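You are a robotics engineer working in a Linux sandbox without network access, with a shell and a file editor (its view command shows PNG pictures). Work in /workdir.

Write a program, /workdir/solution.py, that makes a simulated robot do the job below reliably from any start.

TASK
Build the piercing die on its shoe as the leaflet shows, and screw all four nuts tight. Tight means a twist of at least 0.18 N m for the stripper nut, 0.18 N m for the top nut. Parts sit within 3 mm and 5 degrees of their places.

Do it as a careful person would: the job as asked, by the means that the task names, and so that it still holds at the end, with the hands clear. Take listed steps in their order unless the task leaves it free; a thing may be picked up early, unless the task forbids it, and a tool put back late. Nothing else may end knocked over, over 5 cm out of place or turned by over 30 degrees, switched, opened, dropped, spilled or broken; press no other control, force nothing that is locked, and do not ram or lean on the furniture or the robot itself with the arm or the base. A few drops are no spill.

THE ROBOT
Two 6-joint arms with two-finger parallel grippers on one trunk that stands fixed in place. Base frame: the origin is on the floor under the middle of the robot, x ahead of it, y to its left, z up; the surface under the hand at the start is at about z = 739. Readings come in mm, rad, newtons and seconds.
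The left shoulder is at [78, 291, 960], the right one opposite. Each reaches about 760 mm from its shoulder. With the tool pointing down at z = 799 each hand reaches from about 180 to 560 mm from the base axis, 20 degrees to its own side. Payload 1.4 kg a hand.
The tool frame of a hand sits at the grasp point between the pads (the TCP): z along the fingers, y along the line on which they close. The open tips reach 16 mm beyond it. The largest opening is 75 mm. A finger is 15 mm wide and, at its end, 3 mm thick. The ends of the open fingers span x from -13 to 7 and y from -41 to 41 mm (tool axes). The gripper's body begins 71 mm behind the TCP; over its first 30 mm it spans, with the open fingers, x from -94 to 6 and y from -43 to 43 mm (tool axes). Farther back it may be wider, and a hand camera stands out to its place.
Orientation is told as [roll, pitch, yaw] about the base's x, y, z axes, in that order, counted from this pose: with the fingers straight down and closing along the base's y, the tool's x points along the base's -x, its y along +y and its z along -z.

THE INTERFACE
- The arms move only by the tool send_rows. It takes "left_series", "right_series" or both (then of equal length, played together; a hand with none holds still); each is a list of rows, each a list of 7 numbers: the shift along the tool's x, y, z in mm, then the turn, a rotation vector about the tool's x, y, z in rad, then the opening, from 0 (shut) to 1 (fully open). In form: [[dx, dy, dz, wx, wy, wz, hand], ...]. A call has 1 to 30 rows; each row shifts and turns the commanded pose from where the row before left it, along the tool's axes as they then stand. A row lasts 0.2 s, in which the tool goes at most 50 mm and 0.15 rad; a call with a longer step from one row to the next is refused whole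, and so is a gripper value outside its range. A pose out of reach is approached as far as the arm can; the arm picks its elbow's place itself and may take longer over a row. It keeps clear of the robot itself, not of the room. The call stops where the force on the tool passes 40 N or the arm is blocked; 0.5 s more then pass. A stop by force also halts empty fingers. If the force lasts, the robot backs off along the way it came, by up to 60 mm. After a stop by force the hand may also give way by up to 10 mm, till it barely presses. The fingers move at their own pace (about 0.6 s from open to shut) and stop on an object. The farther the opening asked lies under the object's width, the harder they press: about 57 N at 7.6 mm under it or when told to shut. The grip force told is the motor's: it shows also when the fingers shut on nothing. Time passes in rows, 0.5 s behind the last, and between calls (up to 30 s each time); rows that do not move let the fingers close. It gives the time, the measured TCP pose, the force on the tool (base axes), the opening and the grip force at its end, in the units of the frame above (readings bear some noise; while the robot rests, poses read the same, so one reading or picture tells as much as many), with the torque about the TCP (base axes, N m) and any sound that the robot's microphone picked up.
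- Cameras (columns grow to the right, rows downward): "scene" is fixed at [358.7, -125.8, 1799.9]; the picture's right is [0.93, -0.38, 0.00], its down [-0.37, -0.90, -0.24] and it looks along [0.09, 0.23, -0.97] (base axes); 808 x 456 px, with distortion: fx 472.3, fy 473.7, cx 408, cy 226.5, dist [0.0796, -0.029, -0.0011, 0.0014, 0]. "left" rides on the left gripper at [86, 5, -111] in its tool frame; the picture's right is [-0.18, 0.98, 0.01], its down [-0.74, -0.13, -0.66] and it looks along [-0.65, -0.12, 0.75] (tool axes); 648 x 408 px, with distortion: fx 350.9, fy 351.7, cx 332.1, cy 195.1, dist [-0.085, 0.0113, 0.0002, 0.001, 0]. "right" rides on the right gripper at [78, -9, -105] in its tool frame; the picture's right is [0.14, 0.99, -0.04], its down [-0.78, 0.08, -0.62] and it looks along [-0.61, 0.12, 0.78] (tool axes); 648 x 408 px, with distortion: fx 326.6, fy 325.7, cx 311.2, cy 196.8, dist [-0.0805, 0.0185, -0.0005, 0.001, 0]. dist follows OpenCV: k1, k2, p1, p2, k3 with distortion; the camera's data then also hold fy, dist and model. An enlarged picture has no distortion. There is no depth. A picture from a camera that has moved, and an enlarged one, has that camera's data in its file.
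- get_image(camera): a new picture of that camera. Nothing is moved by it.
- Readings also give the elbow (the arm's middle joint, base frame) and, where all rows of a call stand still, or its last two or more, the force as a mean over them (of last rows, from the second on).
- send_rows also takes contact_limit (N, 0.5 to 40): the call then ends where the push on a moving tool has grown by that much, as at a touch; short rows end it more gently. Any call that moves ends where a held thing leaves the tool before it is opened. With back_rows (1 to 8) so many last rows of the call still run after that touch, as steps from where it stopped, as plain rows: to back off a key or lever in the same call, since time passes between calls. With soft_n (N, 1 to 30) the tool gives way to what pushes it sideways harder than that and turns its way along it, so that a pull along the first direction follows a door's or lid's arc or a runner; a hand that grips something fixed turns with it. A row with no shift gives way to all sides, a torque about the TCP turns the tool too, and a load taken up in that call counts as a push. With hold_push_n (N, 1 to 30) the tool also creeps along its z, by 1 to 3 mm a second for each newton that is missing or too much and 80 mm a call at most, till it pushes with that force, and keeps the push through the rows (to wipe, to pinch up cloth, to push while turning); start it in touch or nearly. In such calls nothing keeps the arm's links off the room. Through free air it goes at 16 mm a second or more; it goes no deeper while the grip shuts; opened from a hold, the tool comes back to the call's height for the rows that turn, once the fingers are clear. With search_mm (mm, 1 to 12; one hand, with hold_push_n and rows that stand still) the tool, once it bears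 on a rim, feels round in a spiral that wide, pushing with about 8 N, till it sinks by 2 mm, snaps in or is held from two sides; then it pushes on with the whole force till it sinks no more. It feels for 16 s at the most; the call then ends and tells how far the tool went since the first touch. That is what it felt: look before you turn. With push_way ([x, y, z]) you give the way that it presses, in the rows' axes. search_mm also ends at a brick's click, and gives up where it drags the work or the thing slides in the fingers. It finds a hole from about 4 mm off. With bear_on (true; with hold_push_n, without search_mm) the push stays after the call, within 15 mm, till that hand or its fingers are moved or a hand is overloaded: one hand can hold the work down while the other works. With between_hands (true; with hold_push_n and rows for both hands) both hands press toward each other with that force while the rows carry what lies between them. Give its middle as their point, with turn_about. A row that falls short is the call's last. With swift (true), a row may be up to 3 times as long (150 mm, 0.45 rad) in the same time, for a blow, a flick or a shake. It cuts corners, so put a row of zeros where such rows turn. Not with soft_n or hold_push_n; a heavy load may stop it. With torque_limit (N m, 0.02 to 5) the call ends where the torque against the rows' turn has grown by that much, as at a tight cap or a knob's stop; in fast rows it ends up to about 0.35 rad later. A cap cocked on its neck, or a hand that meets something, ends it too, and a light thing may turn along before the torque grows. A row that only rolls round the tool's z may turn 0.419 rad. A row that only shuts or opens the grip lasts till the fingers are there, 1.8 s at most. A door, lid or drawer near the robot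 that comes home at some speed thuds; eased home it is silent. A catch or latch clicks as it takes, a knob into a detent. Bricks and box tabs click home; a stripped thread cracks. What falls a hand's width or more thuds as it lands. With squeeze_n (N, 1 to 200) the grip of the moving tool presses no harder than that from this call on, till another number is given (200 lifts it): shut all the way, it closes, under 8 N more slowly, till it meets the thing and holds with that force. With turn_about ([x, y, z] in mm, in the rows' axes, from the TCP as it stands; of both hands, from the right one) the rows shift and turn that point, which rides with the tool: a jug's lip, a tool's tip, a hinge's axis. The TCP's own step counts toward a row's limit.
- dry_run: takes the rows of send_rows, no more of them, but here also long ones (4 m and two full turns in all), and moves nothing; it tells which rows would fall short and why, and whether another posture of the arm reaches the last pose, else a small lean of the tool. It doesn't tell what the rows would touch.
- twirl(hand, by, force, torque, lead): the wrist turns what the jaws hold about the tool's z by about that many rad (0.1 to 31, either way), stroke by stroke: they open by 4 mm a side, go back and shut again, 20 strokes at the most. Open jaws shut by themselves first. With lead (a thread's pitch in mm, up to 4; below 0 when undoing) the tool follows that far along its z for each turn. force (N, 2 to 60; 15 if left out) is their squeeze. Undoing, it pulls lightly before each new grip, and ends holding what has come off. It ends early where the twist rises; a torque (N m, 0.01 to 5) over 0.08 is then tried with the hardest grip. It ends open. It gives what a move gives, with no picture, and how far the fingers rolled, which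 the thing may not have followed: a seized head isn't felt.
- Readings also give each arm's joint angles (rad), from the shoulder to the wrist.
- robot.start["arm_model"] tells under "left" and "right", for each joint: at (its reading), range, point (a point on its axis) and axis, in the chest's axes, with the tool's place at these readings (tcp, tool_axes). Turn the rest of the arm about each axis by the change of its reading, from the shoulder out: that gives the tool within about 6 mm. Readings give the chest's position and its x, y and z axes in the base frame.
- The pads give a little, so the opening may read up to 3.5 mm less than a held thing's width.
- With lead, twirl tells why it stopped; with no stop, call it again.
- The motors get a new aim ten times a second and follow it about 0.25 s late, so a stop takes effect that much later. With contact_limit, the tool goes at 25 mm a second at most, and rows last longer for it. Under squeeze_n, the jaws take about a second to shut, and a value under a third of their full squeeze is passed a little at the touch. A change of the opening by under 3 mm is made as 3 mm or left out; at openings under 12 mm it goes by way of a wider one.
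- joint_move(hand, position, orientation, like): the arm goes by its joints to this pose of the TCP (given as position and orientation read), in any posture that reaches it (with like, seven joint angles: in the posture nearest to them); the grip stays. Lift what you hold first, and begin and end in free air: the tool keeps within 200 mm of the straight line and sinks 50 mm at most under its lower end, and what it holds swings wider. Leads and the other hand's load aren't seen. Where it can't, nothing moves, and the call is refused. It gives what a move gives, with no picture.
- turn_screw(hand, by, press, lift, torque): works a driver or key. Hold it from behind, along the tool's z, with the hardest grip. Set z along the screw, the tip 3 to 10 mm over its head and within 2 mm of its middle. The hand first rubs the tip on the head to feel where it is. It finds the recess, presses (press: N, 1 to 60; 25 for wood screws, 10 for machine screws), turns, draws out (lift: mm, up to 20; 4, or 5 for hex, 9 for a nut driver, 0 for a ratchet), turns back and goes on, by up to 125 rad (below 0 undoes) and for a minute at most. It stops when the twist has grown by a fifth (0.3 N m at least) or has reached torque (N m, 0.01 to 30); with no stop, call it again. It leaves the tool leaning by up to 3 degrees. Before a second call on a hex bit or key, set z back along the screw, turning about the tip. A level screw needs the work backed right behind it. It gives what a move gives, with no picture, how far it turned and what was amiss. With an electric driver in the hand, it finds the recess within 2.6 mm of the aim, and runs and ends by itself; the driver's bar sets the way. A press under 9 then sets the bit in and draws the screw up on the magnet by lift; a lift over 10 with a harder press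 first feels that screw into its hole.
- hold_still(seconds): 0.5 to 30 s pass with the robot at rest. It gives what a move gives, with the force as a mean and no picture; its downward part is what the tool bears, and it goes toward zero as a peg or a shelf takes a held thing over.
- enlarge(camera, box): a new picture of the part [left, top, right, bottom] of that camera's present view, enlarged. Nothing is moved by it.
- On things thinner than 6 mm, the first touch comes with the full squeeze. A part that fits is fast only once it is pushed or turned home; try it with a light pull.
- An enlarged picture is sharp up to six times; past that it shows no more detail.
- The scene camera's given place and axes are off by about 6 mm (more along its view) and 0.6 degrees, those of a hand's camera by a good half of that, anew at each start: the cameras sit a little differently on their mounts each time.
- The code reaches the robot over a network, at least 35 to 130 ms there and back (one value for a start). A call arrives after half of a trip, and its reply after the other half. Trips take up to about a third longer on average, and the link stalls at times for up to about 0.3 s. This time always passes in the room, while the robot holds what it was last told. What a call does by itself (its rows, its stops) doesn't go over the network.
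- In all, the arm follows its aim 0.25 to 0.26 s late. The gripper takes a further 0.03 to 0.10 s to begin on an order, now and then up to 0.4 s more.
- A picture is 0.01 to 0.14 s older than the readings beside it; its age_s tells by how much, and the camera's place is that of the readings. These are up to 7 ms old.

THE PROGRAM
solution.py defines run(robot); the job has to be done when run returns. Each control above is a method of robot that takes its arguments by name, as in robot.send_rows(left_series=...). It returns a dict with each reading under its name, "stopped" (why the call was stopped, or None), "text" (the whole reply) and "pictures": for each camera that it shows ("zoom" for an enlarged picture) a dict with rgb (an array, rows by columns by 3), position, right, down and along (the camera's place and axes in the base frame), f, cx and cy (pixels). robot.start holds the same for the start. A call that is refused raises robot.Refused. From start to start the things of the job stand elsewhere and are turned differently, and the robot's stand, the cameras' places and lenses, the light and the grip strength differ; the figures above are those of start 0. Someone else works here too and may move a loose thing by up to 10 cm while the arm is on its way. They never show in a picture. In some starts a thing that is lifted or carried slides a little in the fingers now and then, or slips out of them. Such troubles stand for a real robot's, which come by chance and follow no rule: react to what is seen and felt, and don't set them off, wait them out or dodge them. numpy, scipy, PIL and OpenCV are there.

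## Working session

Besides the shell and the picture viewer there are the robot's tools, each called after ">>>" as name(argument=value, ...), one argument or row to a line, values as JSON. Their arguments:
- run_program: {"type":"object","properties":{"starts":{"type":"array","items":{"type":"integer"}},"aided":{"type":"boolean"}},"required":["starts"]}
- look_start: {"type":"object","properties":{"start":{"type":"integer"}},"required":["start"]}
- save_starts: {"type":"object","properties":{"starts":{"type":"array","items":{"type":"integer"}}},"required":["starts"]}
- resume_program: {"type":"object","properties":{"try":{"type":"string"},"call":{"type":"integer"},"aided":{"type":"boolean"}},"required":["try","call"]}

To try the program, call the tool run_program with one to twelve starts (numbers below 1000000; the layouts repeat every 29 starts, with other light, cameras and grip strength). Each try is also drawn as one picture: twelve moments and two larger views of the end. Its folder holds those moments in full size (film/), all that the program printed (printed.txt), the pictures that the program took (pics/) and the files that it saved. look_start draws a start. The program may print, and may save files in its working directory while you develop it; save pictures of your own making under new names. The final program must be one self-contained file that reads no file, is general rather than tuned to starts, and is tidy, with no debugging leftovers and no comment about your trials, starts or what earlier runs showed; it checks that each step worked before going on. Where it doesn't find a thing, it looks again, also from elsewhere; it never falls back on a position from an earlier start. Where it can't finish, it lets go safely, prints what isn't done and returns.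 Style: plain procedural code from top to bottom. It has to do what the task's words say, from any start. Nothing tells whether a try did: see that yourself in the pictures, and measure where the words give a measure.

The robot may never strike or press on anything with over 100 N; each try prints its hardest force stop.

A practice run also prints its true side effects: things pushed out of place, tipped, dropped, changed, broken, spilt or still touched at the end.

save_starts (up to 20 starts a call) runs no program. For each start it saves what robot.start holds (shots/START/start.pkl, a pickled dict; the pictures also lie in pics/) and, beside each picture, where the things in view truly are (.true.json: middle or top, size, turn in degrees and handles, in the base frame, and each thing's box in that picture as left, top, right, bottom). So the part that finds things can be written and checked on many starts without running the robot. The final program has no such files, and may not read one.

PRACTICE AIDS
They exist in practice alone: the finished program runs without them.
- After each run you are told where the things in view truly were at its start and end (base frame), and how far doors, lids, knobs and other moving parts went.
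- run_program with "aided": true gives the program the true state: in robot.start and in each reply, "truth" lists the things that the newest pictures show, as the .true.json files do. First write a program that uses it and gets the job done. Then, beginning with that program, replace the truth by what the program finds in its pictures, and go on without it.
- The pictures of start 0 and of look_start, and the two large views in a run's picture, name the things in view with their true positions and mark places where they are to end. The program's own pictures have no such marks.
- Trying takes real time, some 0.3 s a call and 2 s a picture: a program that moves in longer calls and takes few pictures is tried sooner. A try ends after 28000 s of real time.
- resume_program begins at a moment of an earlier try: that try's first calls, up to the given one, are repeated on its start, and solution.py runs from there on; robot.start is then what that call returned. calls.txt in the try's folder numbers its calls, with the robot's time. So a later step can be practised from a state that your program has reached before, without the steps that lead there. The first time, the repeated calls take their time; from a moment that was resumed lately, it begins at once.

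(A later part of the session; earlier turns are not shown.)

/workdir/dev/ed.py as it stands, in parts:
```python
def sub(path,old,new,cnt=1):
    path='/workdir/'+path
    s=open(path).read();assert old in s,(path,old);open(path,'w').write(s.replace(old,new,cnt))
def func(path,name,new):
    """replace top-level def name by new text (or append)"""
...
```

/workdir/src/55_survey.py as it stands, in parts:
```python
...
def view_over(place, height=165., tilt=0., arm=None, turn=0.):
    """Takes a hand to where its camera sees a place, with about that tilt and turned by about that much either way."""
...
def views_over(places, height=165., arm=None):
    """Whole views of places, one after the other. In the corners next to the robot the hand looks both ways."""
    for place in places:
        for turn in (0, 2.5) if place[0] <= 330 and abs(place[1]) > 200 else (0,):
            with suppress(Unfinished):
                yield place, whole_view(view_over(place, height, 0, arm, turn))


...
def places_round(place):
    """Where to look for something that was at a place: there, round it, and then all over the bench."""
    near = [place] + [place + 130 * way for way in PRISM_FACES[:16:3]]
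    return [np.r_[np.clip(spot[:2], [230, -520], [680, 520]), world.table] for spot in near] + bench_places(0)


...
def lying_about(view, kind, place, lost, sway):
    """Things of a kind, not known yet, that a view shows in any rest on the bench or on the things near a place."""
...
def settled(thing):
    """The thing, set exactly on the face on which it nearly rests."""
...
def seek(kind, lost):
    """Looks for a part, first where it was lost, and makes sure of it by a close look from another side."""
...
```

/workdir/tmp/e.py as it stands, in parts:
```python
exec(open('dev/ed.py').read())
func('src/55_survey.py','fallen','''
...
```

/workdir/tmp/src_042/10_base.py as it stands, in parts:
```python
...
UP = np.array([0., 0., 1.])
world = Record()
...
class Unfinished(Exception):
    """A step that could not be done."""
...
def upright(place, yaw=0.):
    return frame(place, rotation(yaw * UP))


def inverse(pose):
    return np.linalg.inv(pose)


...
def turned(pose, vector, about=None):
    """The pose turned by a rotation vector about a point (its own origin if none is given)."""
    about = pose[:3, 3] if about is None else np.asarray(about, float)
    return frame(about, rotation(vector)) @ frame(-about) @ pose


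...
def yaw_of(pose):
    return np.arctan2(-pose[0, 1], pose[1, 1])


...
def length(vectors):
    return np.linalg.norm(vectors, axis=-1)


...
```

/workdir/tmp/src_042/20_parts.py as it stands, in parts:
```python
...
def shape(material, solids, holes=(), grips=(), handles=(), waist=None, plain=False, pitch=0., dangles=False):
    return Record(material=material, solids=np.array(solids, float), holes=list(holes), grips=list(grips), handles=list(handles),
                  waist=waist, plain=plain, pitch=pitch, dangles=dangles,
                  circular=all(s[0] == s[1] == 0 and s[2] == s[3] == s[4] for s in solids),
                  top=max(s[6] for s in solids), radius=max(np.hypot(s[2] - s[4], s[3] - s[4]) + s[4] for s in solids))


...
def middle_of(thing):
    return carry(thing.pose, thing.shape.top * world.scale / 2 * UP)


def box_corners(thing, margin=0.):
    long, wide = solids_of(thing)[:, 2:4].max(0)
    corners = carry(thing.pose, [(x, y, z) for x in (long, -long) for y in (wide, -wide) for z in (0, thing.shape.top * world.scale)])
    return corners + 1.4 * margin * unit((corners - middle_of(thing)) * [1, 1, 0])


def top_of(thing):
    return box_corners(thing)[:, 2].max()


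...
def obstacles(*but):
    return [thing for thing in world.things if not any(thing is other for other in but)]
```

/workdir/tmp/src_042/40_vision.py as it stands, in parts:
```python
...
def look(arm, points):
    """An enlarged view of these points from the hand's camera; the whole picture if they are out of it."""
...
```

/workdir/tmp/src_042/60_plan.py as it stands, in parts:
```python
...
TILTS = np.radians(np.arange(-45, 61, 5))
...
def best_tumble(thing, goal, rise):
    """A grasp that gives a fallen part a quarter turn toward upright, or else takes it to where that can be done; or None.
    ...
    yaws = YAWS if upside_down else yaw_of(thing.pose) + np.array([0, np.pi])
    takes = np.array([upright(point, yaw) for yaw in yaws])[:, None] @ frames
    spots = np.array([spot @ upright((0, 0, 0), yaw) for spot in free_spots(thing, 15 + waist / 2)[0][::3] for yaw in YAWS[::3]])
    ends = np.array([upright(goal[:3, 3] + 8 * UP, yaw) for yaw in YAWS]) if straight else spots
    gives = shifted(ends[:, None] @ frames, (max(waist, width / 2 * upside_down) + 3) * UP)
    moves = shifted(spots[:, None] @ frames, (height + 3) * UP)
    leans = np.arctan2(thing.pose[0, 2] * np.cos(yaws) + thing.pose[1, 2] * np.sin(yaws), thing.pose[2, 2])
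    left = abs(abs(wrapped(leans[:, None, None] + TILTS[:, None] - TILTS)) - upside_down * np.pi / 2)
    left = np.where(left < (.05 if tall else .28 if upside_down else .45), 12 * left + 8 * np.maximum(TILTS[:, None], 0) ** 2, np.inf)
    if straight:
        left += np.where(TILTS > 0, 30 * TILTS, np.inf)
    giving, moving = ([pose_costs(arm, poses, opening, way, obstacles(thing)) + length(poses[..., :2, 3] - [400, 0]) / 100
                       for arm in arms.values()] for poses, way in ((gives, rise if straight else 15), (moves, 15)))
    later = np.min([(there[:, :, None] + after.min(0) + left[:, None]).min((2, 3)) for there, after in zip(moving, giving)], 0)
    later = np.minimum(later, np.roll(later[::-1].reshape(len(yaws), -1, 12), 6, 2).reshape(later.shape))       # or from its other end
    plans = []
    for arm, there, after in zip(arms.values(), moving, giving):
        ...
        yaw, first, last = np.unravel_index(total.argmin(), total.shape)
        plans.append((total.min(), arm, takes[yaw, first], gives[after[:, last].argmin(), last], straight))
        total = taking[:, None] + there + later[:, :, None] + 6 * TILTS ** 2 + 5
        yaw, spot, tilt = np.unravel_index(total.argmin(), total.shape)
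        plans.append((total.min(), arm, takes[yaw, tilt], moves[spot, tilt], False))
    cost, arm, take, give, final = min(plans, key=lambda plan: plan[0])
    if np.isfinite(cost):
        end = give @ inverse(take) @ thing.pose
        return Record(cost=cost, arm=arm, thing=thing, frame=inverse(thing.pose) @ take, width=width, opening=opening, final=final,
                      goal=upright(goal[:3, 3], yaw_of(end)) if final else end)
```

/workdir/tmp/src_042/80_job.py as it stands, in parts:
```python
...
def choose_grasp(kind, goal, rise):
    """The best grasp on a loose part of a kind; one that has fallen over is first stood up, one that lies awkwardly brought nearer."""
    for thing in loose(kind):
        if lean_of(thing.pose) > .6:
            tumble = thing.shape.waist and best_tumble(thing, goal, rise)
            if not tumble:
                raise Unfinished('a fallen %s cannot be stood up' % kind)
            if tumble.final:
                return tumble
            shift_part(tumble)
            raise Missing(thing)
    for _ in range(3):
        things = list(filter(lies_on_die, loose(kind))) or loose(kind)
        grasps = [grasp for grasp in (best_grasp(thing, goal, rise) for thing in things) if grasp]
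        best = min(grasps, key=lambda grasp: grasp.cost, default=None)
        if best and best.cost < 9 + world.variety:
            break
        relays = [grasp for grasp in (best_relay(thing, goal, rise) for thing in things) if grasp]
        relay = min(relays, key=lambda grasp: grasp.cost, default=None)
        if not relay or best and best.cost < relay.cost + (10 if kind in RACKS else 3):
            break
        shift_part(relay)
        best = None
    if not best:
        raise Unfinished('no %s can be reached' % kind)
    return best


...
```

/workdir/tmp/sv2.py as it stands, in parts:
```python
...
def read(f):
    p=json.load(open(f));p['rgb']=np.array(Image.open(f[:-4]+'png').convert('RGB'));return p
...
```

```bash
cd /workdir && cat src/55_survey.py src/20_parts.py
```

```text
# ---------------------------------------------------------- finding things

PLAN_GRAIN = 1.25


def plan_of(view):
    """The view's edges as seen from straight above, as if all lay on the bench, and the plan's corner."""
    if 'plan' not in view.levels:
        eye = view.pose[:3, 3]
        coarse = 4 * PLAN_GRAIN
        grid = lambda xs, ys: np.stack(np.broadcast_arrays(xs[None, :], ys[:, None], world.table), -1)
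        xs, ys = np.arange(100, 900, coarse), np.arange(-700, 700, coarse)
        points = grid(xs, ys)
        seen = length(points - eye) < 2 * (eye[2] - world.table)
        seen[seen] = in_sight(view, points[seen])
        seen[:8, :8] |= not seen.any()
        column, row, width, height = cv2.boundingRect(seen.astype(np.uint8))
        seen = np.kron(cv2.erode(seen.astype(np.uint8), None)[row:row + height, column:column + width], np.ones((4, 4), np.float32))
        corner = np.array([xs[column], ys[row]]) - 1.5 * PLAN_GRAIN
        points = grid(*(start + PLAN_GRAIN * np.arange(4 * count) for start, count in zip(corner, (width, height))))
        blur = int(np.clip(.6 * PLAN_GRAIN * view.lens[0, 0] / (eye[2] - world.table), 1, 4))
        image = sample(smoothed(view, blur), pixels(view.lens, carry(inverse(view.pose), points)))
        view.levels['plan'] = edge_field(image) * seen[..., None], corner
    return view.levels['plan']


def resting(form, lean):
    """The pose of a shape that stands (0), lies (a quarter turn) or is upside down (a half) on level 0."""
    pose = frame(axes=rotation([0, lean, 0])) @ frame(-form.top * world.scale / 2 * UP)
    return shifted(pose, (form.solids[:, 2].max() * abs(np.sin(lean)) + form.top / 2 * abs(np.cos(lean))) * world.scale * UP)


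def peaks(scores, count, apart):
    """Rows and columns of the highest scores that lie some cells apart."""
    found = []
    while len(found) < count and scores.max() > .1:
        row, column = np.unravel_index(scores.argmax(), scores.shape)
        cv2.circle(scores, (int(column), int(row)), apart, 0, -1)
        found.append((row, column))
    return found


def match_face(view, form, lean, level, count):
    """The poses on a level at which the outline of a shape's upper face matches a view best."""
    field, corner = plan_of(view)
    eye, rest = view.pose[:3, 3], resting(form, lean)
    points, ways = model_edges(form, carry(inverse(rest), 1e4 * UP), .5)
    points, ways = carry(rest, points * world.scale), ways @ rest[:3, :3].T
    face = abs(ways[:, 2]) < .8
    height = np.median(points[face, 2])
    face &= abs(points[:, 2] - height) < 3.5
    zoom = (eye[2] - world.table) / (eye[2] - level - height)
    grain = max(PLAN_GRAIN, zoom * length(points[face, :2]).max() / 20)
    field = cv2.resize(field, None, fx=PLAN_GRAIN / grain, fy=PLAN_GRAIN / grain, interpolation=cv2.INTER_AREA)
    field = np.pad(cv2.GaussianBlur(field, (0, 0), .7), ((21, 21), (21, 21), (0, 0)))
    yaws = [0.] if form.circular and abs(np.sin(lean)) < .1 else np.arange(56 if lean else 28) * np.pi / 28
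    scores = []
    for yaw in yaws:
        axes = rotation(yaw * UP)[:2].T
        columns, rows = np.round(points[face] @ axes * zoom / grain + 21).astype(int).T
        template = np.zeros((43, 43, 2), np.float32)
        np.add.at(template, (rows, columns), -doubled(ways[face] @ axes) / face.sum())
        scores.append(cv2.matchTemplate(field, template, cv2.TM_CCORR))
    turns, poses = np.argmax(scores, 0), []
    for row, column in peaks(np.max(scores, 0) * grain / PLAN_GRAIN, count, 8):
        place = corner + (np.array([column, row]) + .5) * grain - PLAN_GRAIN / 2
        poses.append(upright(np.r_[eye[:2] + (place - eye[:2]) / zoom, level], yaws[turns[row, column]]) @ rest)
    return poses


def match_post(view, form, level, count):
    """The poses on a level at which a tall round shape matches a view best, sought on rings round the camera."""
    field, corner = plan_of(view)
    field = cv2.GaussianBlur(field, (0, 0), 1.2)
    eye = view.pose[:3, 3]
    turns = np.exp(1j * (np.arctan2(view.pose[1, 2], view.pose[0, 2]) + np.arange(-2, 2, .008))).astype(np.complex64)
    radii = np.arange(0, 1.5 * (eye[2] - level), 2.5)
    flat = lambda points: (points[:, 0] + 1j * points[:, 1]) * (eye[2] - world.table) / (eye[2] - points[:, 2])
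    scores = []
    for ring, radius in enumerate(radii):
        if ring % 10 == 0:
            points, ways = model_edges(form, np.array([-radius - 12, 0, eye[2] - level]) / world.scale, 6)
        at = points * world.scale + [radius, 0, level]
        places = (np.outer(flat(at), turns) + complex(*(eye[:2] - corner))) / PLAN_GRAIN
        edges = sample(field, np.dstack([places.real, places.imag])).view(np.complex64)[..., 0]
        scores.append(-(np.exp(-2j * np.angle(flat(at + .01 * ways) - flat(at))) @ edges / turns ** 2).real / len(at))
    places = [radii[row] * turns[column] for row, column in peaks(np.array(scores), count, 7)]
    return [frame([eye[0] + place.real, eye[1] + place.imag, level]) for place in places]


def right_tint(view, thing):
    """Whether a thing is as much redder than green, and greener than blue, as its material."""
    colours = colours_of(view, thing)
    if colours is None:
        return False
    red, green, blue = (colours / view.grey).T
    tint = np.median(np.array([red - green, green - blue]) / (red + green + blue + 20), 1)
    low, high = TINTS[thing.shape.material]
    return np.all((low <= tint) & (tint <= high))


def appraise(view, edges, thing, sway):
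    """Fits a proposed thing to a view, and notes how well it agrees (worth) and how large it seems (size)."""
    thing.worth, thing.size = 0, 1
    if not right_tint(view, thing):
        return
    if max(thing.shape.radius, thing.shape.top) > 30:
        thing.pose = at_height(search_picture(edges, thing, 16, grain=1.5), view, thing.pose[2, 3])
    spread, reaches = ([10, 10, 10], (7, 5, 3, 2)) if thing.shape.material == 'red' else ([4, 4, 30 * sway], (4, 2, 1))
    fit = fit_thing([edges], thing, spread + [sway, sway, .06], reaches)
    if fit.share > .5 and fit.count > 40:
        thing.pose, thing.worth = at_height(fit.pose, view, thing.pose[2, 3]), (fit.share - .45) ** 2 * fit.count
        if thing.shape.material == 'brass':
            free = fit_thing([edges], thing, [30, 30, 30, .01, .01, .02], (1.5, 1))
            thing.size = length(fit.pose[:3, 3] - view.pose[:3, 3]) / length(free.pose[:3, 3] - view.pose[:3, 3])


def at_height(pose, view, height):
    """The pose moved to a height along a view's line of sight."""
    sight = pose[:3, 3] - view.pose[:3, 3]
    return shifted(pose, sight * (height - pose[2, 3]) / sight[2])


def proposals(view, kind, rests, sway=.01):
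    """Things of a kind that a view may show in any of the rests (lean and height)."""
    form, found = SHAPES[kind], []
    edges = prepared(view, kind, 1.2 * (view.pose[2, 3] - world.table))
    for lean, height in rests:
        if height + form.top > view.pose[2, 3] - 40:
            continue
        post = form.top > 3 * form.radius and not lean
        for pose in match_post(edges, form, height, 4) if post else match_face(edges, form, lean, height, 8):
            found.append(new_thing(kind, pose))
            appraise(view, edges, found[-1], sway)
    return [thing for thing in found if thing.worth > .3]


def merged(found):
    """The things of the right size that the proposals amount to, the surest first."""
    things = []
    for thing in sorted(found, key=lambda thing: -thing.worth):
        for other in things:
            shift = middle_of(thing) - middle_of(other)
            if length(shift) < 15 and abs(shift[2]) < 5 and abs(lean_of(thing.pose) - lean_of(other.pose)) < .5:
                other.worth += thing.worth
                other.pose = shifted(other.pose, shift * thing.worth / other.worth)
                other.size += (thing.size - other.size) * thing.worth / other.worth
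                break
        else:
            things.append(Record(**vars(thing)))
    return sorted((thing for thing in things if .93 < thing.size < 1.04), key=lambda thing: -thing.worth)


def view_over(place, height=165., tilt=0., arm=None, turn=0.):
    """Takes a hand to where its camera sees a place, with about that tilt and turned by about that much either way."""
    arm = arm or min(arms.values(), key=lambda arm: length(place - SHOULDERS[arm.hand]))
    poses = np.array([upright(place, yaw) for yaw in YAWS])[:, None] @ [viewpoint(arm, np.zeros(3), 0, tilt, height) for tilt in TILTS]
    ahead = .5 * bearing(arm, place) if place[0] > 330 else -1.3 * np.sign(SHOULDERS[arm.hand][1])
    turns = abs(wrapped(YAWS - (yaw_of(arm.pose) if turn else ahead)))
    costs = pose_costs(arm, poses, 0, 0, obstacles(arm.held)) + 8 * (turns[:, None] - turn) ** 2 + 15 * (TILTS - tilt) ** 2
    park(other_arm(arm))
    if np.isinf(costs).all():
        goal = viewpoint(arm, place, bearing(arm, place), .8, height + 40)
    else:
        goal = poses[np.unravel_index(costs.argmin(), costs.shape)]
    arm.grip = 0.
    travel(arm, goal)
    return arm


def views_over(places, height=165., arm=None):
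    """Whole views of places, one after the other. In the corners next to the robot the hand looks both ways."""
    for place in places:
        for turn in (0, 2.5) if place[0] <= 330 and abs(place[1]) > 200 else (0,):
            with suppress(Unfinished):
                yield place, whole_view(view_over(place, height, 0, arm, turn))


def bench_places(shift):
    xs = np.arange(260, 600, 100) + shift
    return [np.array([x, y + shift, world.table]) for row, y in enumerate(range(-400, 401, 160)) for x in xs[::(-1) ** row]]


def places_round(place):
    """Where to look for something that was at a place: there, round it, and then all over the bench."""
    near = [place] + [place + 130 * way for way in PRISM_FACES[:16:3]]
    return [np.r_[np.clip(spot[:2], [230, -520], [680, 520]), world.table] for spot in near] + bench_places(0)


def move_die(base, pose):
    shoe = pose @ inverse(base.seat)
    for thing in fitted():
        thing.pose = shoe @ thing.seat


def match_die(view, base):
    """Seeks the die in a view by the part that the next one goes on; tells whether it is there."""
    start, fits = base.pose, []
    for error in (-.06, 0, .06):
        for pose in match_face(view, base.shape, 0, start[2, 3] + error * (view.pose[2, 3] - start[2, 3]), 3):
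            move_die(base, upright(pose[:3, 3], yaw_of(start) + wrapped(yaw_of(pose) - yaw_of(start), np.pi)))
            fits.append(fit_thing([view], base, [20, 20, 20, .05, .05, .06], (8, 4, 2, 1)))
    best = max((fit for fit in fits if fit.count > 100), key=lambda fit: (fit.share - .5) * fit.count, default=None)
    seen = best is not None and best.share > .56
    move_die(base, level(at_height(best.pose, view, start[2, 3])) if seen else start)
    return seen


def find_die(base, arm=None):
    if not any(match_die(view, base) for _, view in views_over(places_round(base.pose[:3, 3]), 200, arm)):
        raise Unfinished('the %s is not to be seen' % base.kind)


def shoe_in_scene():
    """Seeks the shoe with the scene camera; tells whether it shows."""
    scene = make_view(world.robot.start['pictures']['scene'])
    places = pixels(scene.lens, carry(inverse(scene.pose), [(x, y, world.table) for x in (200, 680) for y in (-280, 300)]))
    box = np.clip(np.r_[places.min(0), places.max(0)], 0, scene.rgb.shape[1::-1] * 2).astype(int)
    return match_die(make_view(world.robot.enlarge(camera='scene', box=box.tolist())['pictures']['zoom']), world.shoe)


def get_bearings():
    """Finds the shoe and calibrates both arms on it, anew if it has been moved meanwhile."""
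    for attempt in range(3):
        for arm in arms.values():
            park(arm)
        if attempt == 2 or not shoe_in_scene():
            find_die(world.shoe)
        before, world.sightings = world.shoe.pose, []
        if all(calibrate(arm) for arm in arms.values()):
            measured, world.shoe.pose = world.shoe.pose, before
            if attempt == 2 or not shoe_in_scene() or length(difference(before, world.shoe.pose)[:2]) < 8:
                world.shoe.pose = measured
                return
    raise Unfinished('the cameras on the hands do not make out the shoe')


def lacking(kind):
    return next(len(step.places) for step in STEPS if step.kind == kind) - len(loose(kind) + fitted(kind))


def level_under(place):
    """The height of the highest known thing at a place, else that of the bench."""
    covers = [cover_of(thing) for thing in world.things]
    return max([world.table] + [pose[2, 3] + solids[0, 6] for pose, solids in covers if beside(carry(inverse(pose), place), solids[0]) < 2])


def take_note(kind, thing):
    """Enters a thing in the list; a rack is entered together with the parts in it, the stripper plate with its stand."""
    if kind in RACKS:
        world.things += [new_thing(kind, thing.pose @ frame([x, 0, PERCHES[kind] * world.scale])) for x in solids_of(thing)[1:3, 0]]
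        thing = new_thing('rack', thing.pose)
    elif kind in PERCHES:
        world.things.append(new_thing('stand', shifted(thing.pose, (world.table - thing.pose[2, 3]) * UP)))
    world.things.append(thing)


def survey():
    """Finds the parts in views of the whole bench. Of things that look alike, those of the right size count."""
    found = {step.kind: [] for step in STEPS}
    for shift in (0, 55):
        world.things = [world.shoe]
        for _, view in views_over(bench_places(shift)):
            for kind in found:
                perch = 0 if kind in RACKS else PERCHES.get(kind, 0)
                found[kind] += proposals(view, RACKS.get(kind, kind), [(0, world.table + perch * world.scale)])
        entries = [(kind, thing) for kind in found for thing in merged(found[kind])]
        for kind, thing in sorted(entries, key=lambda entry: max(entry[1].size - .98, 0) / .012 - np.log(entry[1].worth)):
            thing.pose = level(thing.pose)
            if thing.worth > 8 and all(level_under(thing.pose[:3, 3] + 7 * way) == world.table for way in PRISM_FACES[::4]):
                if lacking(kind):
                    take_note(kind, thing)
                elif kind.endswith('nut'):
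                    thing.kind = 'stranger'
                    world.things.append(thing)
        if not any(lacking(step.kind) for step in STEPS):
            break
    places = [thing.pose[:3, 3] for thing in world.things if thing.kind != 'stranger']
    world.bench = (places @ PRISM_FACES[:16].T).max(0)


def off_colour(view):
    """How much, from 0 to 1, each pixel's colour differs from the bench's; shadows don't count."""
    if 'off' not in view.levels:
        hues = np.log(smoothed(view, 2) + 6)
        hues -= hues.mean(2, keepdims=True)
        bench = np.array([(x, y, world.table) for x in range(200, 720, 8) for y in range(-560, 560, 8)])
        bench = bench[in_sight(view, bench, world.things) & (off_bench(bench) < 40)]
        usual = np.median(sample(hues, pixels(view.lens, carry(inverse(view.pose), bench))[None])[0], 0) if len(bench) else hues
        view.levels['off'] = np.clip((length(hues - usual) - .03) / .07, 0, 1)
    return view.levels['off']


def match_patch(view, thing, reach, turns):
    """Shifts and turns a thing on the bench till it covers a patch of another colour best; gives how well, up to 1."""
    eye, middle = view.pose[:3, 3], middle_of(thing)
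    zoom = (eye[2] - world.table) / (eye[2] - middle[2])
    half = int(zoom * (thing.shape.top / 2 + 2 * thing.shape.radius) + 6 + reach)
    grid = eye + zoom * (middle - eye) + np.mgrid[-half:half + 1, -half:half + 1, :1].reshape(3, -1).T
    grid, seen = grid.reshape(2 * half + 1, -1, 3), in_sight(view, grid).reshape(2 * half + 1, -1)
    field = (sample(off_colour(view), pixels(view.lens, carry(inverse(view.pose), grid))) - .4) * seen
    grid, best = grid[reach:-reach, reach:-reach], -1
    for yaws in (turns, (-.1, -.05, .05, .1), (-.02, .02)):
        for pose in [turned(thing.pose, yaw * UP, middle_of(thing)) for yaw in yaws]:
            back = inverse(pose)
            inside = hidden(carry(back, grid).reshape(-1, 3), carry(back, eye), [solid_hull(solid, 0) for solid in solids_of(thing)])
            inside = inside.reshape(grid.shape[:2]).astype(np.float32)
            ring = cv2.dilate(inside, np.ones((7, 7))) - inside
            scores = cv2.matchTemplate(field, inside / (inside.sum() + 1) - ring / (ring.sum() + 1), cv2.TM_CCORR)
            if scores.max() > best:
                shift = np.array(np.unravel_index(scores.argmax(), scores.shape)) - reach
                best, thing.pose = scores.max(), shifted(pose, np.r_[shift / zoom, 0])
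    return best


def fallen(view, kind):
    """Things of a kind that may lie on their side on the bench, where a view shows unknown patches of about their size."""
    form, eye, found = SHAPES[kind], view.pose[:3, 3], []
    _, _, patches, centres = cv2.connectedComponentsWithStats((off_colour(view) > .6).astype(np.uint8))
    for area, centre in zip(patches[1:, 4], centres[1:]):
        thing = new_thing(kind, resting(form, np.pi / 2))
        ray = view.pose[:3, :3] @ inverse(view.lens) @ np.r_[centre, 1]
        depth = (world.table + middle_of(thing)[2] - eye[2]) / min(ray[2], -.01)
        middle, size = eye + depth * ray, area * (depth / view.lens[0, 0]) ** 2 / (2 * form.radius * form.top)
        if ray[2] < -.5 and .2 < size < 2 and off_bench(middle) < 60 and in_sight(view, middle[None], world.things)[0]:
            thing.pose = shifted(thing.pose, middle - middle_of(thing))
            thing.worth, thing.size = 60 * (match_patch(view, thing, 10, np.arange(24) * np.pi / 12) - .4), 1
            if thing.worth > 0 and right_tint(view, thing):
                found.append(right_way_round(view, thing))
    return found


def right_way_round(view, thing):
    """Settles what a fallen part's patch leaves open: a punch's head is its dark end, and a short part shows its turn by its edges."""
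    ways = [new_thing(thing.kind, turned(thing.pose, yaw * UP, middle_of(thing))) for yaw in YAWS[::3]]
    if thing.kind in RACKS:
        ends = carry(inverse(view.pose), [carry(way.pose, .95 * thing.shape.top * world.scale * UP) for way in ways[::6]])
        thing.pose = ways[6 * sample(smoothed(view, 4), pixels(view.lens, ends)[None])[0].sum(1).argmin()].pose
        return thing
    edges = prepared(view, thing.kind, length(middle_of(thing) - view.pose[:3, 3]))
    for way in ways:
        appraise(view, edges, way, .01)
    thing.worth /= 10
    return max(ways + [thing], key=lambda way: way.worth)


def lying_about(view, kind, place, lost, sway):
    """Things of a kind, not known yet, that a view shows in any rest on the bench or on the things near a place."""
    form = SHAPES[kind]
    leans = np.array([0, 1, 2])[:3 if kind.endswith('nut') else 2 if form.waist and kind not in RACKS else 1] * np.pi / 2
    perch = world.table + PERCHES.get(kind, 0) * world.scale
    heights = {level_under(place + [x, y, 0]) for x in range(-60, 61, 15) for y in range(-60, 61, 15)} | {world.table, perch}
    heights = {round((height - world.table) / 6): height for height in sorted(heights, reverse=True)}.values()
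    found, things = proposals(view, kind, [(lean, height) for lean in leans for height in heights], sway), []
    for thing in merged(found + fallen(view, kind) if form.waist else found):
        middle, foot = middle_of(thing), box_corners(thing)[:, 2].min()
        perched = kind in PERCHES and lean_of(thing.pose) < .2 and abs(foot - perch) < 4
        supported = abs(foot - level_under(middle)) < 6 + 20 * sway or perched and (not lost or length(middle - middle_of(lost)) < 130)
        hidden_part = len(visible_edges(view, thing, thing.pose, world.things, 3)[0]) < .4 * len(visible_edges(view, thing, thing.pose, [], 3)[0])
        if supported and not hidden_part and all(length(middle - middle_of(other)) > 18 for other in world.things if other.shape is form):
            things.append(thing)
    return things


def settled(thing):
    """The thing, set exactly on the face on which it nearly rests."""
    rest = upright((0, 0, 0), yaw_of(thing.pose)) @ resting(thing.shape, round(2 * lean_of(thing.pose) / np.pi) * np.pi / 2)
    turn = difference(thing.pose, rest)[3:]
    if length(turn) < .1:
        thing.pose = turned(thing.pose, turn, middle_of(thing))
    return thing


def seek(kind, lost):
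    """Looks for a part, first where it was lost, and makes sure of it by a close look from another side."""
    for place, view in views_over(places_round(middle_of(lost or world.shoe))):
        with suppress(Unfinished):
            for guess in lying_about(view, kind, place, lost, .01)[:2]:
                middle = middle_of(guess)
                arm = view_over(middle, 60 + top_of(guess) - middle[2], .3, turn=.7)
                for thing in lying_about(look(arm, box_corners(guess, 25)), kind, middle, lost, .1)[:1]:
                    if thing.worth > 4 and length(middle_of(thing) - middle) < 20:
                        world.things.append(settled(thing))
                        return
    raise Unfinished('a %s is not to be found' % kind)

# ------------------------------------------------------------------- parts
# Shapes at nominal size; the true size is measured as one factor, world.scale.
# A solid is an upright prism with rounded corners:
# (x, y, half length, half width, corner radius, foot, top, chamfer at the top).
# A hole is (x, y, diameter, height of its rim).
# A grip is (x, y, height of the finger tips, width, closing direction or None for any).
# A handle is a grip that serves only to bring a part nearer.
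# A waist is (height, width) of the place where a part is taken if it has fallen over.
# A plain shape shows no edges but its outline. A shape with a pitch is wound like a spring.
# A shape that dangles is held by so little that it swings between the pads at a light touch.

def rod(x, y, diameter, foot, top, chamfer=0.):
    return (x, y, diameter / 2, diameter / 2, diameter / 2, foot, top, chamfer)


def slab(long, wide, radius, foot, top):
    return (0, 0, long / 2, wide / 2, radius, foot, top, 0.)


def hole_pair(x, diameter, height):
    return [(x, 0, diameter, height), (-x, 0, diameter, height)]


def shape(material, solids, holes=(), grips=(), handles=(), waist=None, plain=False, pitch=0., dangles=False):
    return Record(material=material, solids=np.array(solids, float), holes=list(holes), grips=list(grips), handles=list(handles),
                  waist=waist, plain=plain, pitch=pitch, dangles=dangles,
                  circular=all(s[0] == s[1] == 0 and s[2] == s[3] == s[4] for s in solids),
                  top=max(s[6] for s in solids), radius=max(np.hypot(s[2] - s[4], s[3] - s[4]) + s[4] for s in solids))


ACROSS, ALONG = 0., np.pi / 2
SHAPES = {
    'shoe': shape('steel', [slab(172, 66, 8, 0, 22)] + [rod(x, 0, 5.9, 22, 48.3, 1.1) for x in (36, -36)]
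                  + [rod(x, y, 5, 22, 29, 1.1) for x in (36, -36) for y in (15, -15)],
                  hole_pair(66, 14.6, 22) + hole_pair(12, 20.6, 22)),
    'die button': shape('brass', [rod(0, 0, 19.8, 0, 16)], [(0, 0, 8.6, 16)], [(0, 0, 10, 19.8, None)], waist=(9, 19.8)),
    'strip guide': shape('steel', [slab(16, 44, 1.5, 0, 11)], [(0, 0, 6.8, 11), (0, 15, 5.8, 11), (0, -15, 5.8, 11)],
                         [(0, 0, 3.5, 44, ACROSS), (0, 0, 3.5, 16, ALONG)], waist=(6, 44)),
    'stripper plate': shape('copper', [slab(88, 44, 3, 0, 8)], hole_pair(36, 6.8, 8) + hole_pair(12, 8.6, 8),
                            [(0, 0, -2, 44, ACROSS), (0, 0, 3, 44, ACROSS)]),
    'stripper nut': shape('brass', [rod(0, 0, 23.4, 4, 14), rod(0, 0, 16, 0, 4)], [(0, 0, 6.8, 14)],
                          [(0, 0, 4.5, 23.6, None)], waist=(9, 23.6)),
    'guide pillar': shape('polished', [rod(0, 0, 13.8, 0, 92.2, .8)], [], [(0, 0, 48, 13.8, None)], waist=(62, 13.8), plain=True),
    'die spring': shape('red', [rod(0, 0, 23.8, 0, 50)], [], [(0, 0, 28, 24.6, None)], waist=(36, 24.6), plain=True, pitch=4.4),
    'punch plate': shape('steel', [slab(172, 50, 8, 0, 16)] + [rod(x, 0, 5.9, 16, 34, 1.1) for x in (36, -36)],
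                         hole_pair(66, 14.6, 16) + hole_pair(12, 8.6, 16), [(0, 0, 3.5, 50, ACROSS)],
                         [(x, 0, 19.5, 5.9, None) for x in (36, -36)]),
    'headed punch': shape('polished', [rod(0, 0, 12.8, 54, 59), rod(0, 0, 7.8, 0, 54)], [], [(0, 0, 52.5, 12.8, None)],
                          waist=(56, 12.8), dangles=True),
    'backing plate': shape('blue', [slab(96, 38, 4, 0, 10.5), rod(0, 0, 18, 10.5, 20, 1)], hole_pair(36, 6.8, 10.5),
                           [(0, 0, 3.5, 38, ACROSS), (0, 0, 13.5, 18, None)]),
    'top nut': shape('steel', [rod(0, 0, 25.4, 4, 14), rod(0, 0, 16, 0, 4)], [(0, 0, 6.8, 14)],
                     [(0, 0, 4.5, 25.6, None)], waist=(9, 25.6)),
    'pillar rack': shape('wood', [slab(103, 49.5, 2, 0, 28)] + [rod(x, 0, 13.8, 28, 100, 1.5) for x in (27, -27)]),
    'punch rack': shape('wood', [slab(95, 49.5, 2, 0, 28)] + [rod(x, 0, 7.8, 28, 62) for x in (25, -25)]
                        + [rod(x, 0, 12.8, 62, 67) for x in (25, -25)]),
    'rack': shape('wood', [slab(104, 50, 2, 0, 28.5)]),
    'stand': shape('steel', [slab(100, 56, 3, 0, 10)]),
}
RACKS = {'guide pillar': 'pillar rack', 'headed punch': 'punch rack'}
# Heights over the bench at which parts wait in their racks or on their stand.
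PERCHES = {'guide pillar': 8, 'headed punch': 8, 'stripper plate': 16}
# Least and greatest shares of red over green and of green over blue.
TINTS = {'steel': ((-.08, -.075), (.07, .08)), 'polished': ((-.1, -.06), (.12, .15)), 'brass': ((-.06, .075), (.2, .4)),
         'copper': ((.035, .01), (.25, .23)), 'red': ((.09, -.1), (.6, .14)), 'blue': ((-.15, -.2), (.03, .035)),
         'wood': ((-.03, 0), (.13, .16))}

# The leaflet's steps: the part, its places along the base part, the heights over the base part's foot at which it first
# touches and at which it is home, how far short of home the fingers have to let go, from how much higher it goes home
# all the same, the push that takes it there, and whether the other hand has to look on.
Step = namedtuple('Step', 'kind places base entry home short slack push watched')
STEPS = [Step('die button', (12, -12), 'shoe', 22, 14, 2.5, 1.7, 28, False),
         Step('strip guide', (36, -36), 'shoe', 48.3, 22, 0, 1.7, 10, False),
         Step('stripper plate', (0,), 'shoe', 48.3, 33, 0, 1.7, 10, False),
         Step('stripper nut', (36, -36), 'shoe', 48.3, 41, 0, 0, 6, True),
         Step('guide pillar', (66, -66), 'shoe', 22, 4, 0, 11.5, 10, True),
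         Step('die spring', (66, -66), 'shoe', 96, 22, 0, 8, 8, False),
         Step('punch plate', (0,), 'shoe', 96, 72, 0, 3, 10, True),
         Step('headed punch', (12, -12), 'punch plate', 16, -37, 2.5, 33, 8, True),
         Step('backing plate', (0,), 'punch plate', 34, 16, 0, 1.7, 10, False),
         Step('top nut', (36, -36), 'punch plate', 34, 26.5, 0, 0, 6, True)]


def new_thing(kind, pose):
    return Record(kind=kind, shape=SHAPES[kind], pose=pose, seat=None)


def solids_of(thing):
    return thing.shape.solids * world.scale


def middle_of(thing):
    return carry(thing.pose, thing.shape.top * world.scale / 2 * UP)


def box_corners(thing, margin=0.):
    long, wide = solids_of(thing)[:, 2:4].max(0)
    corners = carry(thing.pose, [(x, y, z) for x in (long, -long) for y in (wide, -wide) for z in (0, thing.shape.top * world.scale)])
    return corners + 1.4 * margin * unit((corners - middle_of(thing)) * [1, 1, 0])


def top_of(thing):
    return box_corners(thing)[:, 2].max()


def fitted(kind=None):
    return [thing for thing in world.things if thing.seat is not None and kind in (None, thing.kind)]


def loose(kind):
    return [thing for thing in world.things if thing.kind == kind and thing.seat is None]


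def obstacles(*but):
    return [thing for thing in world.things if not any(thing is other for other in but)]
```

```bash
cd /workdir && cat > tmp/e1.py <<'EOF'
exec(open('dev/ed.py').read())
sub('src/60_plan.py', "12 * left + 8 * np.maximum(TILTS[:, None], 0) ** 2", "12 * left + 16 * np.maximum(TILTS[:, None], 0) ** 2")
sub('src/60_plan.py', """        return Record(cost=cost, arm=arm, thing=thing, frame=inverse(thing.pose) @ take, width=width, opening=opening, final=final,
                      goal=upright(goal[:3, 3], yaw_of(end)) if final else end)""",
"""        return Record(cost=cost, arm=arm, thing=thing, frame=inverse(thing.pose) @ take, width=width, opening=opening, final=final,
                      start=thing.pose, goal=upright(goal[:3, 3], yaw_of(end)) if final else end)


def best_righting(thing, goal, rise):
    \"\"\"The best tumble for a fallen part, or None. A plain part may be stood on either end.\"\"\"
    tumbles = []
    for _ in range(1 + thing.shape.plain if thing.shape.waist else 0):
        thing.pose = turned(thing.pose, np.pi * thing.shape.plain * UP, middle_of(thing))
        tumbles.append(best_tumble(thing, goal, rise))
    best = min(filter(None, tumbles), key=lambda tumble: tumble.cost, default=None)
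    if best:
        thing.pose = best.start
    return best""")
sub('src/80_job.py', """            tumble = thing.shape.waist and best_tumble(thing, goal, rise)
            if not tumble:
""", """            tumble = best_righting(thing, goal, rise)
            if not tumble:
                world.things = obstacles(thing)
""")
func('src/55_survey.py', 'seek', '''def seek(kind, lost):
    """Looks for a part, first where it was lost, and makes sure of it by a close look from another side."""
    best = Record(worth=0)
    for place, view in views_over(places_round(middle_of(lost or world.shoe))):
        with suppress(Unfinished):
            for guess in lying_about(view, kind, place, lost, .01)[:2]:
                middle = middle_of(guess)
                arm = view_over(middle, 60 + top_of(guess) - middle[2], .3, turn=.7)
                for thing in lying_about(look(arm, box_corners(guess, 25)), kind, middle, lost, .1)[:1]:
                    if thing.worth > best.worth and length(middle_of(thing) - middle) < 20:
                        best = thing
                if best.worth > 4:
                    break
        if best.worth > 4:
            break
    if best.worth < 1.5:
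        raise Unfinished('a %s is not to be found' % kind)
    world.things.append(settled(best))
''')
EOF
python3 tmp/e1.py; python3 dev/lint.py | grep -E "undefined|unused gl"; cat src/10_base.py | head -40; cat dev/hooks.py | head -150
```

```text
unused globals {'run', '_'}
"""Builds the piercing die on its shoe and screws its four nuts tight.

Lengths are in mm and angles in rad. A pose is a 4 x 4 matrix; the pose of a
part has its origin in the middle of the part's foot, with z up.
"""
from collections import namedtuple
from contextlib import suppress
from types import SimpleNamespace as Record

import cv2
import numpy as np

HANDS = ('left', 'right')
UP = np.array([0., 0., 1.])

world = Record()
arms = {}


class Unfinished(Exception):
    """A step that could not be done."""


class Missing(Exception):
    """A thing, given as the argument, is not where it should be."""


# ---------------------------------------------------------------- geometry

def rotation(vector):
    return cv2.Rodrigues(np.asarray(vector, float))[0]


def rotation_vector(pose):
    return cv2.Rodrigues(np.ascontiguousarray(pose[:3, :3]))[0].ravel()


def frame(place=(0, 0, 0), axes=np.eye(3)):
    pose = np.eye(4)
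    pose[:3, :3], pose[:3, 3] = axes, place
# development hooks: logging, truth, pictures
import glob,pickle,time,os,sys,traceback
for _f in sorted(glob.glob(SRC+'/*.py')): exec(compile(open(_f).read(),_f,'exec'))
np.set_printoptions(precision=2,suppress=True,linewidth=200)
from PIL import Image
D=Record(calls=0,log=None,truth={},clock=0,npic=0,save=True,t0=time.time(),lastreply=None,verbose=False)
def log(*a):
    if D.log is None: D.log=open('log.txt','w')
    print('[%d %.0f]'%(D.calls,D.clock),*[round(float(x),2) if isinstance(x,(float,np.floating)) else x for x in a],file=D.log,flush=True)
def deg(d): return np.r_[d[:3],np.degrees(d[3:])]
STD=('stopped','text','clock','chest position','chest axes','pictures','truth','arm_model','stops so far')
class Wrap:
    def __init__(s,r): s.r=r;s.start=r.start;s.Refused=r.Refused
    def __getattr__(s,n):
        def f(**k):
            D.calls+=1
            if time.time()-D.t0>getattr(D,'limit',1e9): raise RuntimeError('dev time limit')
            r=getattr(s.r,n)(**k)
            D.clock=r.get('clock',D.clock)
            if 'truth' in r: D.truth=r['truth']
            ex={a:b for a,b in r.items() if a not in STD and not a.startswith(('left_','right_')) and 'joints allow' not in a}
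            if 'left_position' in r: D.lastreply=r
            if r.get('stopped') or (ex and n not in('enlarge','get_image')): log('  !',n,r.get('stopped'),ex)
            return r
        return f
def draw(view,edges):
    im=(255*(view.rgb/255.)**.7).astype(np.uint8)
    for p in edges:
        q=np.round(p).astype(int)
        if 0<=q[0]<im.shape[1]-1 and 0<=q[1]<im.shape[0]-1: im[q[1]:q[1]+2,q[0]:q[0]+2]=(255,0,255)
    return im
def sheet(ims,name,cols=3):
    ims=[cv2.resize(i,ims[0].shape[1::-1]) for i in ims]
    while len(ims)%cols: ims.append(ims[0]*0)
    Image.fromarray(np.vstack([np.hstack(ims[i:i+cols]) for i in range(0,len(ims),cols)])).save(name)
def snap(view,edges,label):
    D.npic+=1
    if D.save:
        os.makedirs('dbg',exist_ok=True)
        im=draw(view,edges);cv2.putText(im,'%d %s'%(D.npic,label),(4,14),0,.5,(255,255,0),1)
        cv2.imwrite('dbg/%04d.jpg'%D.npic,im[...,::-1],[1,88])
    return D.npic
_fit_thing=fit_thing
def fit_thing(views,thing,spread,*a,**k):
    f=_fit_thing(views,thing,spread,*a,**k)
    if getattr(D,'quiet',0): return f
    ids=[]
    for v in views:
        p,w=visible_edges(v,thing,f.pose,obstacles(thing),2.)
        ids.append(snap(v,edge_pixels(v,f.pose,p,w)[0] if len(p) else [],'%s %.2f'%(thing.kind,f.share)))
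    log('   fit',ids,thing.kind,'share',f.share,f.count,'d',deg(difference(thing.pose,f.pose)))
    return f
_sight_fingers=sight_fingers
def sight_fingers(arm,views):
    f=_sight_fingers(arm,views)
    ids=[snap(v,edge_pixels(v,f.pose,*finger_edges(v.hands[0][1]))[0],'fingers') for v in views]
    for v in views: v.levels={}
    if D.verbose: pickle.dump(views,open('fingers_%s.pkl'%arm.hand,'wb'))
    log('fingers',arm.hand,ids,f.share,f.pose[:3,3],np.sqrt(np.diag(f.covariance))[:3]);return f
def checkpoint(name):
    w={k:v for k,v in vars(world).items() if k!='robot'}
    pickle.dump((w,arms),open('state_%s.pkl'%name,'wb'));log('CHECKPOINT',name,'call',D.calls)
def restore(robot,path):
    w,a=pickle.load(open(path,'rb'));vars(world).update(w,robot=robot);arms.update(a);cv2.setNumThreads(1)
    for t in world.things: t.shape=SHAPES.get(t.kind,SHAPES['stripper nut'])
    for a in arms.values(): vars(a).setdefault('watching',False);vars(a).setdefault('doubt',0.)
def truth_pose(t): return upright(t['centre'][:2]+[t['foot_top_z'][0]],np.radians(t['yaw']))
def truth_things(tr):
    L=[new_thing(t['name'].replace('die shoe','shoe'),truth_pose(t)) for t in tr]
    for k in('guide pillar','headed punch'):
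        a,b=[t.pose[:3,3] for t in L if t.kind==k]
        L.append(new_thing('rack',upright(np.r_[(a+b)[:2]/2,L[0].pose[2,3]],np.arctan2(*(a-b)[1::-1]))))
    return L
def guarded(f):
    def run(robot):
        try: f(Wrap(robot))
        except Exception: log(traceback.format_exc());print('EXC',traceback.format_exc().splitlines()[-1])
        log('end cpu',time.process_time(),'wall',time.time()-D.t0,'MB',__import__('resource').getrusage(0).ru_maxrss//1000)
    return run

def wrap(name,after=None,before=None,quiet=False):
    inner=globals()[name]
    def f(*a,**k):
        if before: before(*a,**k)
        n=D.calls;t=time.process_time();D.quiet=getattr(D,'quiet',0)+quiet
        try: r=inner(*a,**k)
        except (Missing,Unfinished) as e:
            if not hasattr(e,'told'):
                e.told=1;tb=traceback.extract_tb(e.__traceback__)[-1]
                log('RAISE',name,type(e).__name__,getattr(e.args[0],'kind',e.args[0]),'at',tb.name,tb.lineno)
            raise
        finally: D.quiet-=quiet
        D.n=D.calls-n;D.cpu=time.process_time()-t
        if after: after(r,*a,**k)
        return r
    globals()[name]=f
def show(view,thing,label):
    p,w=visible_edges(view,thing,thing.pose,obstacles(thing),2.)
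    return snap(view,edge_pixels(view,thing.pose,p,w)[0] if len(p) else [],label)
def brief(t): return '%s(%.0f,%.0f,%.1f y%.0f l%.0f)'%(t.kind,*t.pose[:2,3],t.pose[2,3]-world.table,np.degrees(yaw_of(t.pose)),np.degrees(lean_of(t.pose)))
def tool(p): return '(%.0f,%.0f,%.0f y%.0f t%.0f)'%(*p[:3,3],np.degrees(yaw_of(p)),np.degrees(np.pi-lean_of(p)))
def _keep(v,*a,**k): D.view=v
wrap('look_at',_keep)
wrap('travel',lambda r,arm,goal:log('   travel',arm.hand,tool(goal),'miss',deg(difference(goal,arm.pose)).round(1)))
wrap('steer',lambda r,arm,goal,*a,**k:log('   steer',D.n,deg(difference(goal,arm.pose)).round(1)))
wrap('match_die',lambda r,view,base:log('match_die',r,brief(base),show(view,base,'match'),'cpu',D.cpu),quiet=True)
wrap('proposals',quiet=True)
wrap('merged',lambda r,f:r and log('cand',r[0].kind,' '.join('%s w%.0f s%.3f'%(brief(t)[len(t.kind):],t.worth,t.size) for t in r[:5])))
wrap('lying_about',lambda r,view,kind,*a:log('lying',[brief(t) for t in r],show(view,r[0],'lying') if r else snap(view,[],'none')))
wrap('height_on_axis',lambda r,arm,thing,*a:log('   height',r,show(D.view,thing,'height %.1f'%r),true_err(thing)),quiet=True)
wrap('calibrate',lambda r,arm:log('CALIB',arm.hand,r,len(world.sightings),'off',np.degrees(arm.offset),'mount',deg(arm.mount_error),'k %.4f'%world.scale,'table',world.table,brief(world.shoe)))
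wrap('survey',lambda r:(log('SURVEY',[brief(t) for t in world.things],'lacking',[s.kind for s in STEPS if lacking(s.kind)]),checkpoint('survey')))
wrap('seek',lambda r,kind,lost:log('SEEK found',brief(world.things[-1])),lambda kind,lost:log('SEEK',kind,lost and brief(lost)))
wrap('find_die',None,lambda base,arm=None:log('FIND_DIE',base.kind))
wrap('grip_part',lambda r,g:log('  gripped',g.arm.opening,'of',g.width,brief(g.thing)),
     lambda g:log('GRIP',brief(g.thing),g.arm.hand,'cost',g.cost,'take',tool(g.thing.pose@g.frame),'give',tool(g.goal@g.frame)))
wrap('press_on_top',lambda r,*a:log('  pressed',D.n))
wrap('bear_down',lambda r,arm,force,floor:log('   bear',D.n,force,push_of(arm),'over floor',arm.pose[2,3]-floor))
wrap('work_in',lambda r,*a:log('  WORK',r,D.n))
def true_err(thing):
    tr=D.truth if isinstance(D.truth,list) else sum(D.truth.values(),[])
    b=fitted('punch plate') or [world.shoe];b=b[0]
    s=[t for t in tr if t['name']==b.kind.replace('shoe','die shoe')];c=[t for t in tr if t['name']==thing.kind]
    if not s or not c: return ''
    c=min(c,key=lambda t:length(t['centre']-middle_of(thing)));p=truth_pose(s[0]);p=upright(p[:3,3],yaw_of(b.pose)+wrapped(yaw_of(p)-yaw_of(b.pose),np.pi))
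    e=middle_of(thing)-carry(b.pose@inverse(p),c['centre'])
    return 'ERR %s tilt %s'%(e.round(1),c.get('tilt')) if length(e)<40 else ''
wrap('miss_of',lambda r,arm,base,seat,*a:log('  miss',deg(r).round(1),'axis',on_axis(arm,r).round(1),'push',push_of(arm),true_err(arm.held)))
wrap('set_down',lambda r,arm,goal:log('  set down'),lambda arm,goal:log('SET_DOWN',goal[:3,3]))
wrap('insert',lambda r,*a:log('  inserted'))
wrap('start_nut',lambda r,*a:log('  nut started'))
wrap('stroke',lambda r,arm,nut,sweep,squeeze,pace:log('  stroke',sweep,squeeze,'twist %.3f'%r,'F',arm.force))
wrap('screw_down',lambda r,*a:log('  tight'))
wrap('inspect')
wrap('choose_grasp')
wrap('fit_part',lambda r,step,place:log('DONE',step.kind,place,'wall %.0f'%(time.time()-D.t0)),lambda step,place:log('FIT',step.kind,place))
wrap('build',lambda r,step,place:checkpoint('%d'%len(fitted())))
job=run
def carry_on(robot,path,until=None):
    restore(robot,path)
    for step in STEPS:
        base=fitted(step.base)[0]
        for place in sorted(step.places,key=lambda x:-carry(base.pose,[x,0,0])[0])[len(fitted(step.kind)):]:
            if until and len(fitted())>=until: return
            build(step,place)
def where(kind):
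    tr=world.robot.r.get_image(camera='scene').get('truth',[]);D.calls+=1
    tr=tr if isinstance(tr,list) else sum(tr.values(),[])
    log('TRUTH',kind,[(t['centre'],t.get('tilt')) for t in tr if t['name']==kind])
wrap('seek',None,lambda kind,lost:where(kind))
```

```bash
cd /workdir && cat tmp/t4.py; sed 's/best_tumble/best_righting/' tmp/t4.py > tmp/t4b.py; timeout 500 python3 tmp/t4b.py 2>&1 | tail -30; df -h /workdir | tail -1; du -sh runs
```

```text
exec(open('/workdir/tmp/sv2.py').read())
import sys
rng=np.random.default_rng(1)
for run,state,kind in (('041_start39','13','headed punch'),('041_start40','13','headed punch'),('041_start33','8','guide pillar'),('041_start44','10','die spring')):
    restore(None,'/workdir/runs/%s/state_%s.pkl'%(run,state))
    step=[s for s in STEPS if s.kind==kind][0];base=fitted(step.base)[0]
    home=frame(np.array([step.places[0],0,step.home])*world.scale);entry=(step.entry-step.home)*world.scale
    goal=shifted(level(base.pose)@home,step.short*UP);rise=entry-step.short+14
    th=loose(kind)[0];print(run,brief(base))
    S=free_spots(th,50)[0]
    for i in range(6):
        th.pose=S[rng.integers(len(S))]@upright((0,0,0),rng.uniform(0,6.28))@resting(th.shape,np.pi/2)
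        t=time.process_time();g=best_tumble(th,goal,rise)
        print('  ',brief(th),g and '%s %.1f take %s give %s lean %.0f %s'%(g.arm.hand,g.cost,tool(th.pose@g.frame),tool(g.goal@g.frame),np.degrees(lean_of(g.goal)),g.final),'cpu %.1f'%(time.process_time()-t))
041_start39 punch plate(507,-102,69.3 y-91 l1)
   headed punch(352,89,6.5 y-18 l90) left 34.5 take (407,71,739 y-18 t0) give (399,19,742 y-150 t0) lean 90 False cpu 1.1
   headed punch(382,-204,6.5 y52 l90) right 35.7 take (415,-161,739 y52 t20) give (359,-42,742 y60 t20) lean 90 False cpu 1.0
   headed punch(491,-368,6.5 y112 l90) right 34.3 take (470,-315,739 y-68 t5) give (400,20,742 y30 t5) lean 90 False cpu 1.0
   headed punch(547,-314,6.5 y152 l90) right 34.3 take (496,-288,739 y-28 t5) give (400,20,742 y30 t5) lean 90 False cpu 0.9
   headed punch(385,4,6.5 y147 l90) left 34.1 take (338,34,739 y-33 t0) give (401,21,742 y30 t0) lean 90 False cpu 0.9
   headed punch(509,-331,6.5 y-162 l90) right 34.3 take (455,-348,739 y18 t5) give (400,20,742 y30 t5) lean 90 False cpu 1.0
041_start40 punch plate(363,11,73.0 y109 l0)
   headed punch(279,-10,6.4 y-89 l90) left 35.6 take (281,-67,749 y-89 t5) give (280,-60,752 y-60 t5) lean 90 False cpu 1.3
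   headed punch(309,-133,6.4 y-166 l90) right 36.0 take (256,-146,749 y14 t5) give (299,-78,752 y120 t5) lean 90 False cpu 1.3
   headed punch(493,49,6.4 y-76 l90) right 30.7 take (508,-13,748 y-76 t35) give (363,12,833 y110 t55) lean 0 True cpu 1.3
   headed punch(350,-208,6.4 y109 l90) right 35.4 take (332,-156,749 y-71 t0) give (300,-79,752 y120 t0) lean 90 False cpu 1.3
   headed punch(280,-202,6.4 y48 l90) right 36.0 take (317,-161,749 y48 t10) give (300,-79,752 y-60 t10) lean 90 False cpu 1.3
   headed punch(404,-217,6.4 y145 l90) right 30.6 take (352,-181,748 y145 t35) give (363,12,833 y110 t55) lean 0 True cpu 1.3
041_start33 shoe(427,57,-1.5 y-81 l1)
   guide pillar(483,215,6.8 y94 l90) left 1.3 take (478,282,744 y94 t30) give (355,-71,799 y-60 t60) lean 0 False cpu 1.7
   guide pillar(300,125,6.8 y-90 l90) left 2.9 take (300,58,744 y-90 t30) give (355,-71,799 y-60 t60) lean 0 False cpu 1.7
   guide pillar(325,96,6.8 y175 l90) right 8.8 take (267,101,744 y-5 t10) give (361,-82,747 y-60 t10) lean 90 False cpu 1.8
   guide pillar(255,166,6.8 y-7 l90) left 8.6 take (317,158,745 y-7 t5) give (358,-81,748 y-150 t5) lean 90 False cpu 1.7
   guide pillar(453,175,6.8 y81 l90) left 1.4 take (464,243,743 y81 t35) give (355,-72,800 y-60 t55) lean 0 False cpu 1.7
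   guide pillar(524,332,6.8 y-165 l90) left 8.6 take (463,316,745 y15 t15) give (359,-79,748 y-60 t15) lean 90 False cpu 1.7
041_start44 shoe(458,75,-0.4 y-68 l0)
   die spring(488,-200,11.1 y58 l90) right 7.2 take (506,-171,750 y58 t5) give (380,20,753 y150 t5) lean 90 False cpu 8.0
   die spring(317,224,11.1 y-11 l90) left 7.4 take (350,218,750 y-11 t5) give (340,-0,753 y-60 t5) lean 90 False cpu 8.0
   die spring(343,165,11.1 y42 l90) left 1.8 take (374,192,748 y42 t40) give (396,-13,774 y-60 t50) lean 0 False cpu 8.4
   die spring(363,-96,11.1 y44 l90) right 7.1 take (388,-72,750 y44 t0) give (379,21,753 y150 t0) lean 90 False cpu 8.1
   die spring(342,205,11.1 y41 l90) left 2.6 take (374,232,748 y41 t40) give (396,-13,774 y-60 t50) lean 0 False cpu 8.3
   die spring(440,-72,11.1 y150 l90) right 2.9 take (405,-51,748 y150 t35) give (392,-15,773 y-30 t55) lean 0 False cpu 8.4
/dev/vda        252G   12G   70G  14% /
9.7G	runs
```

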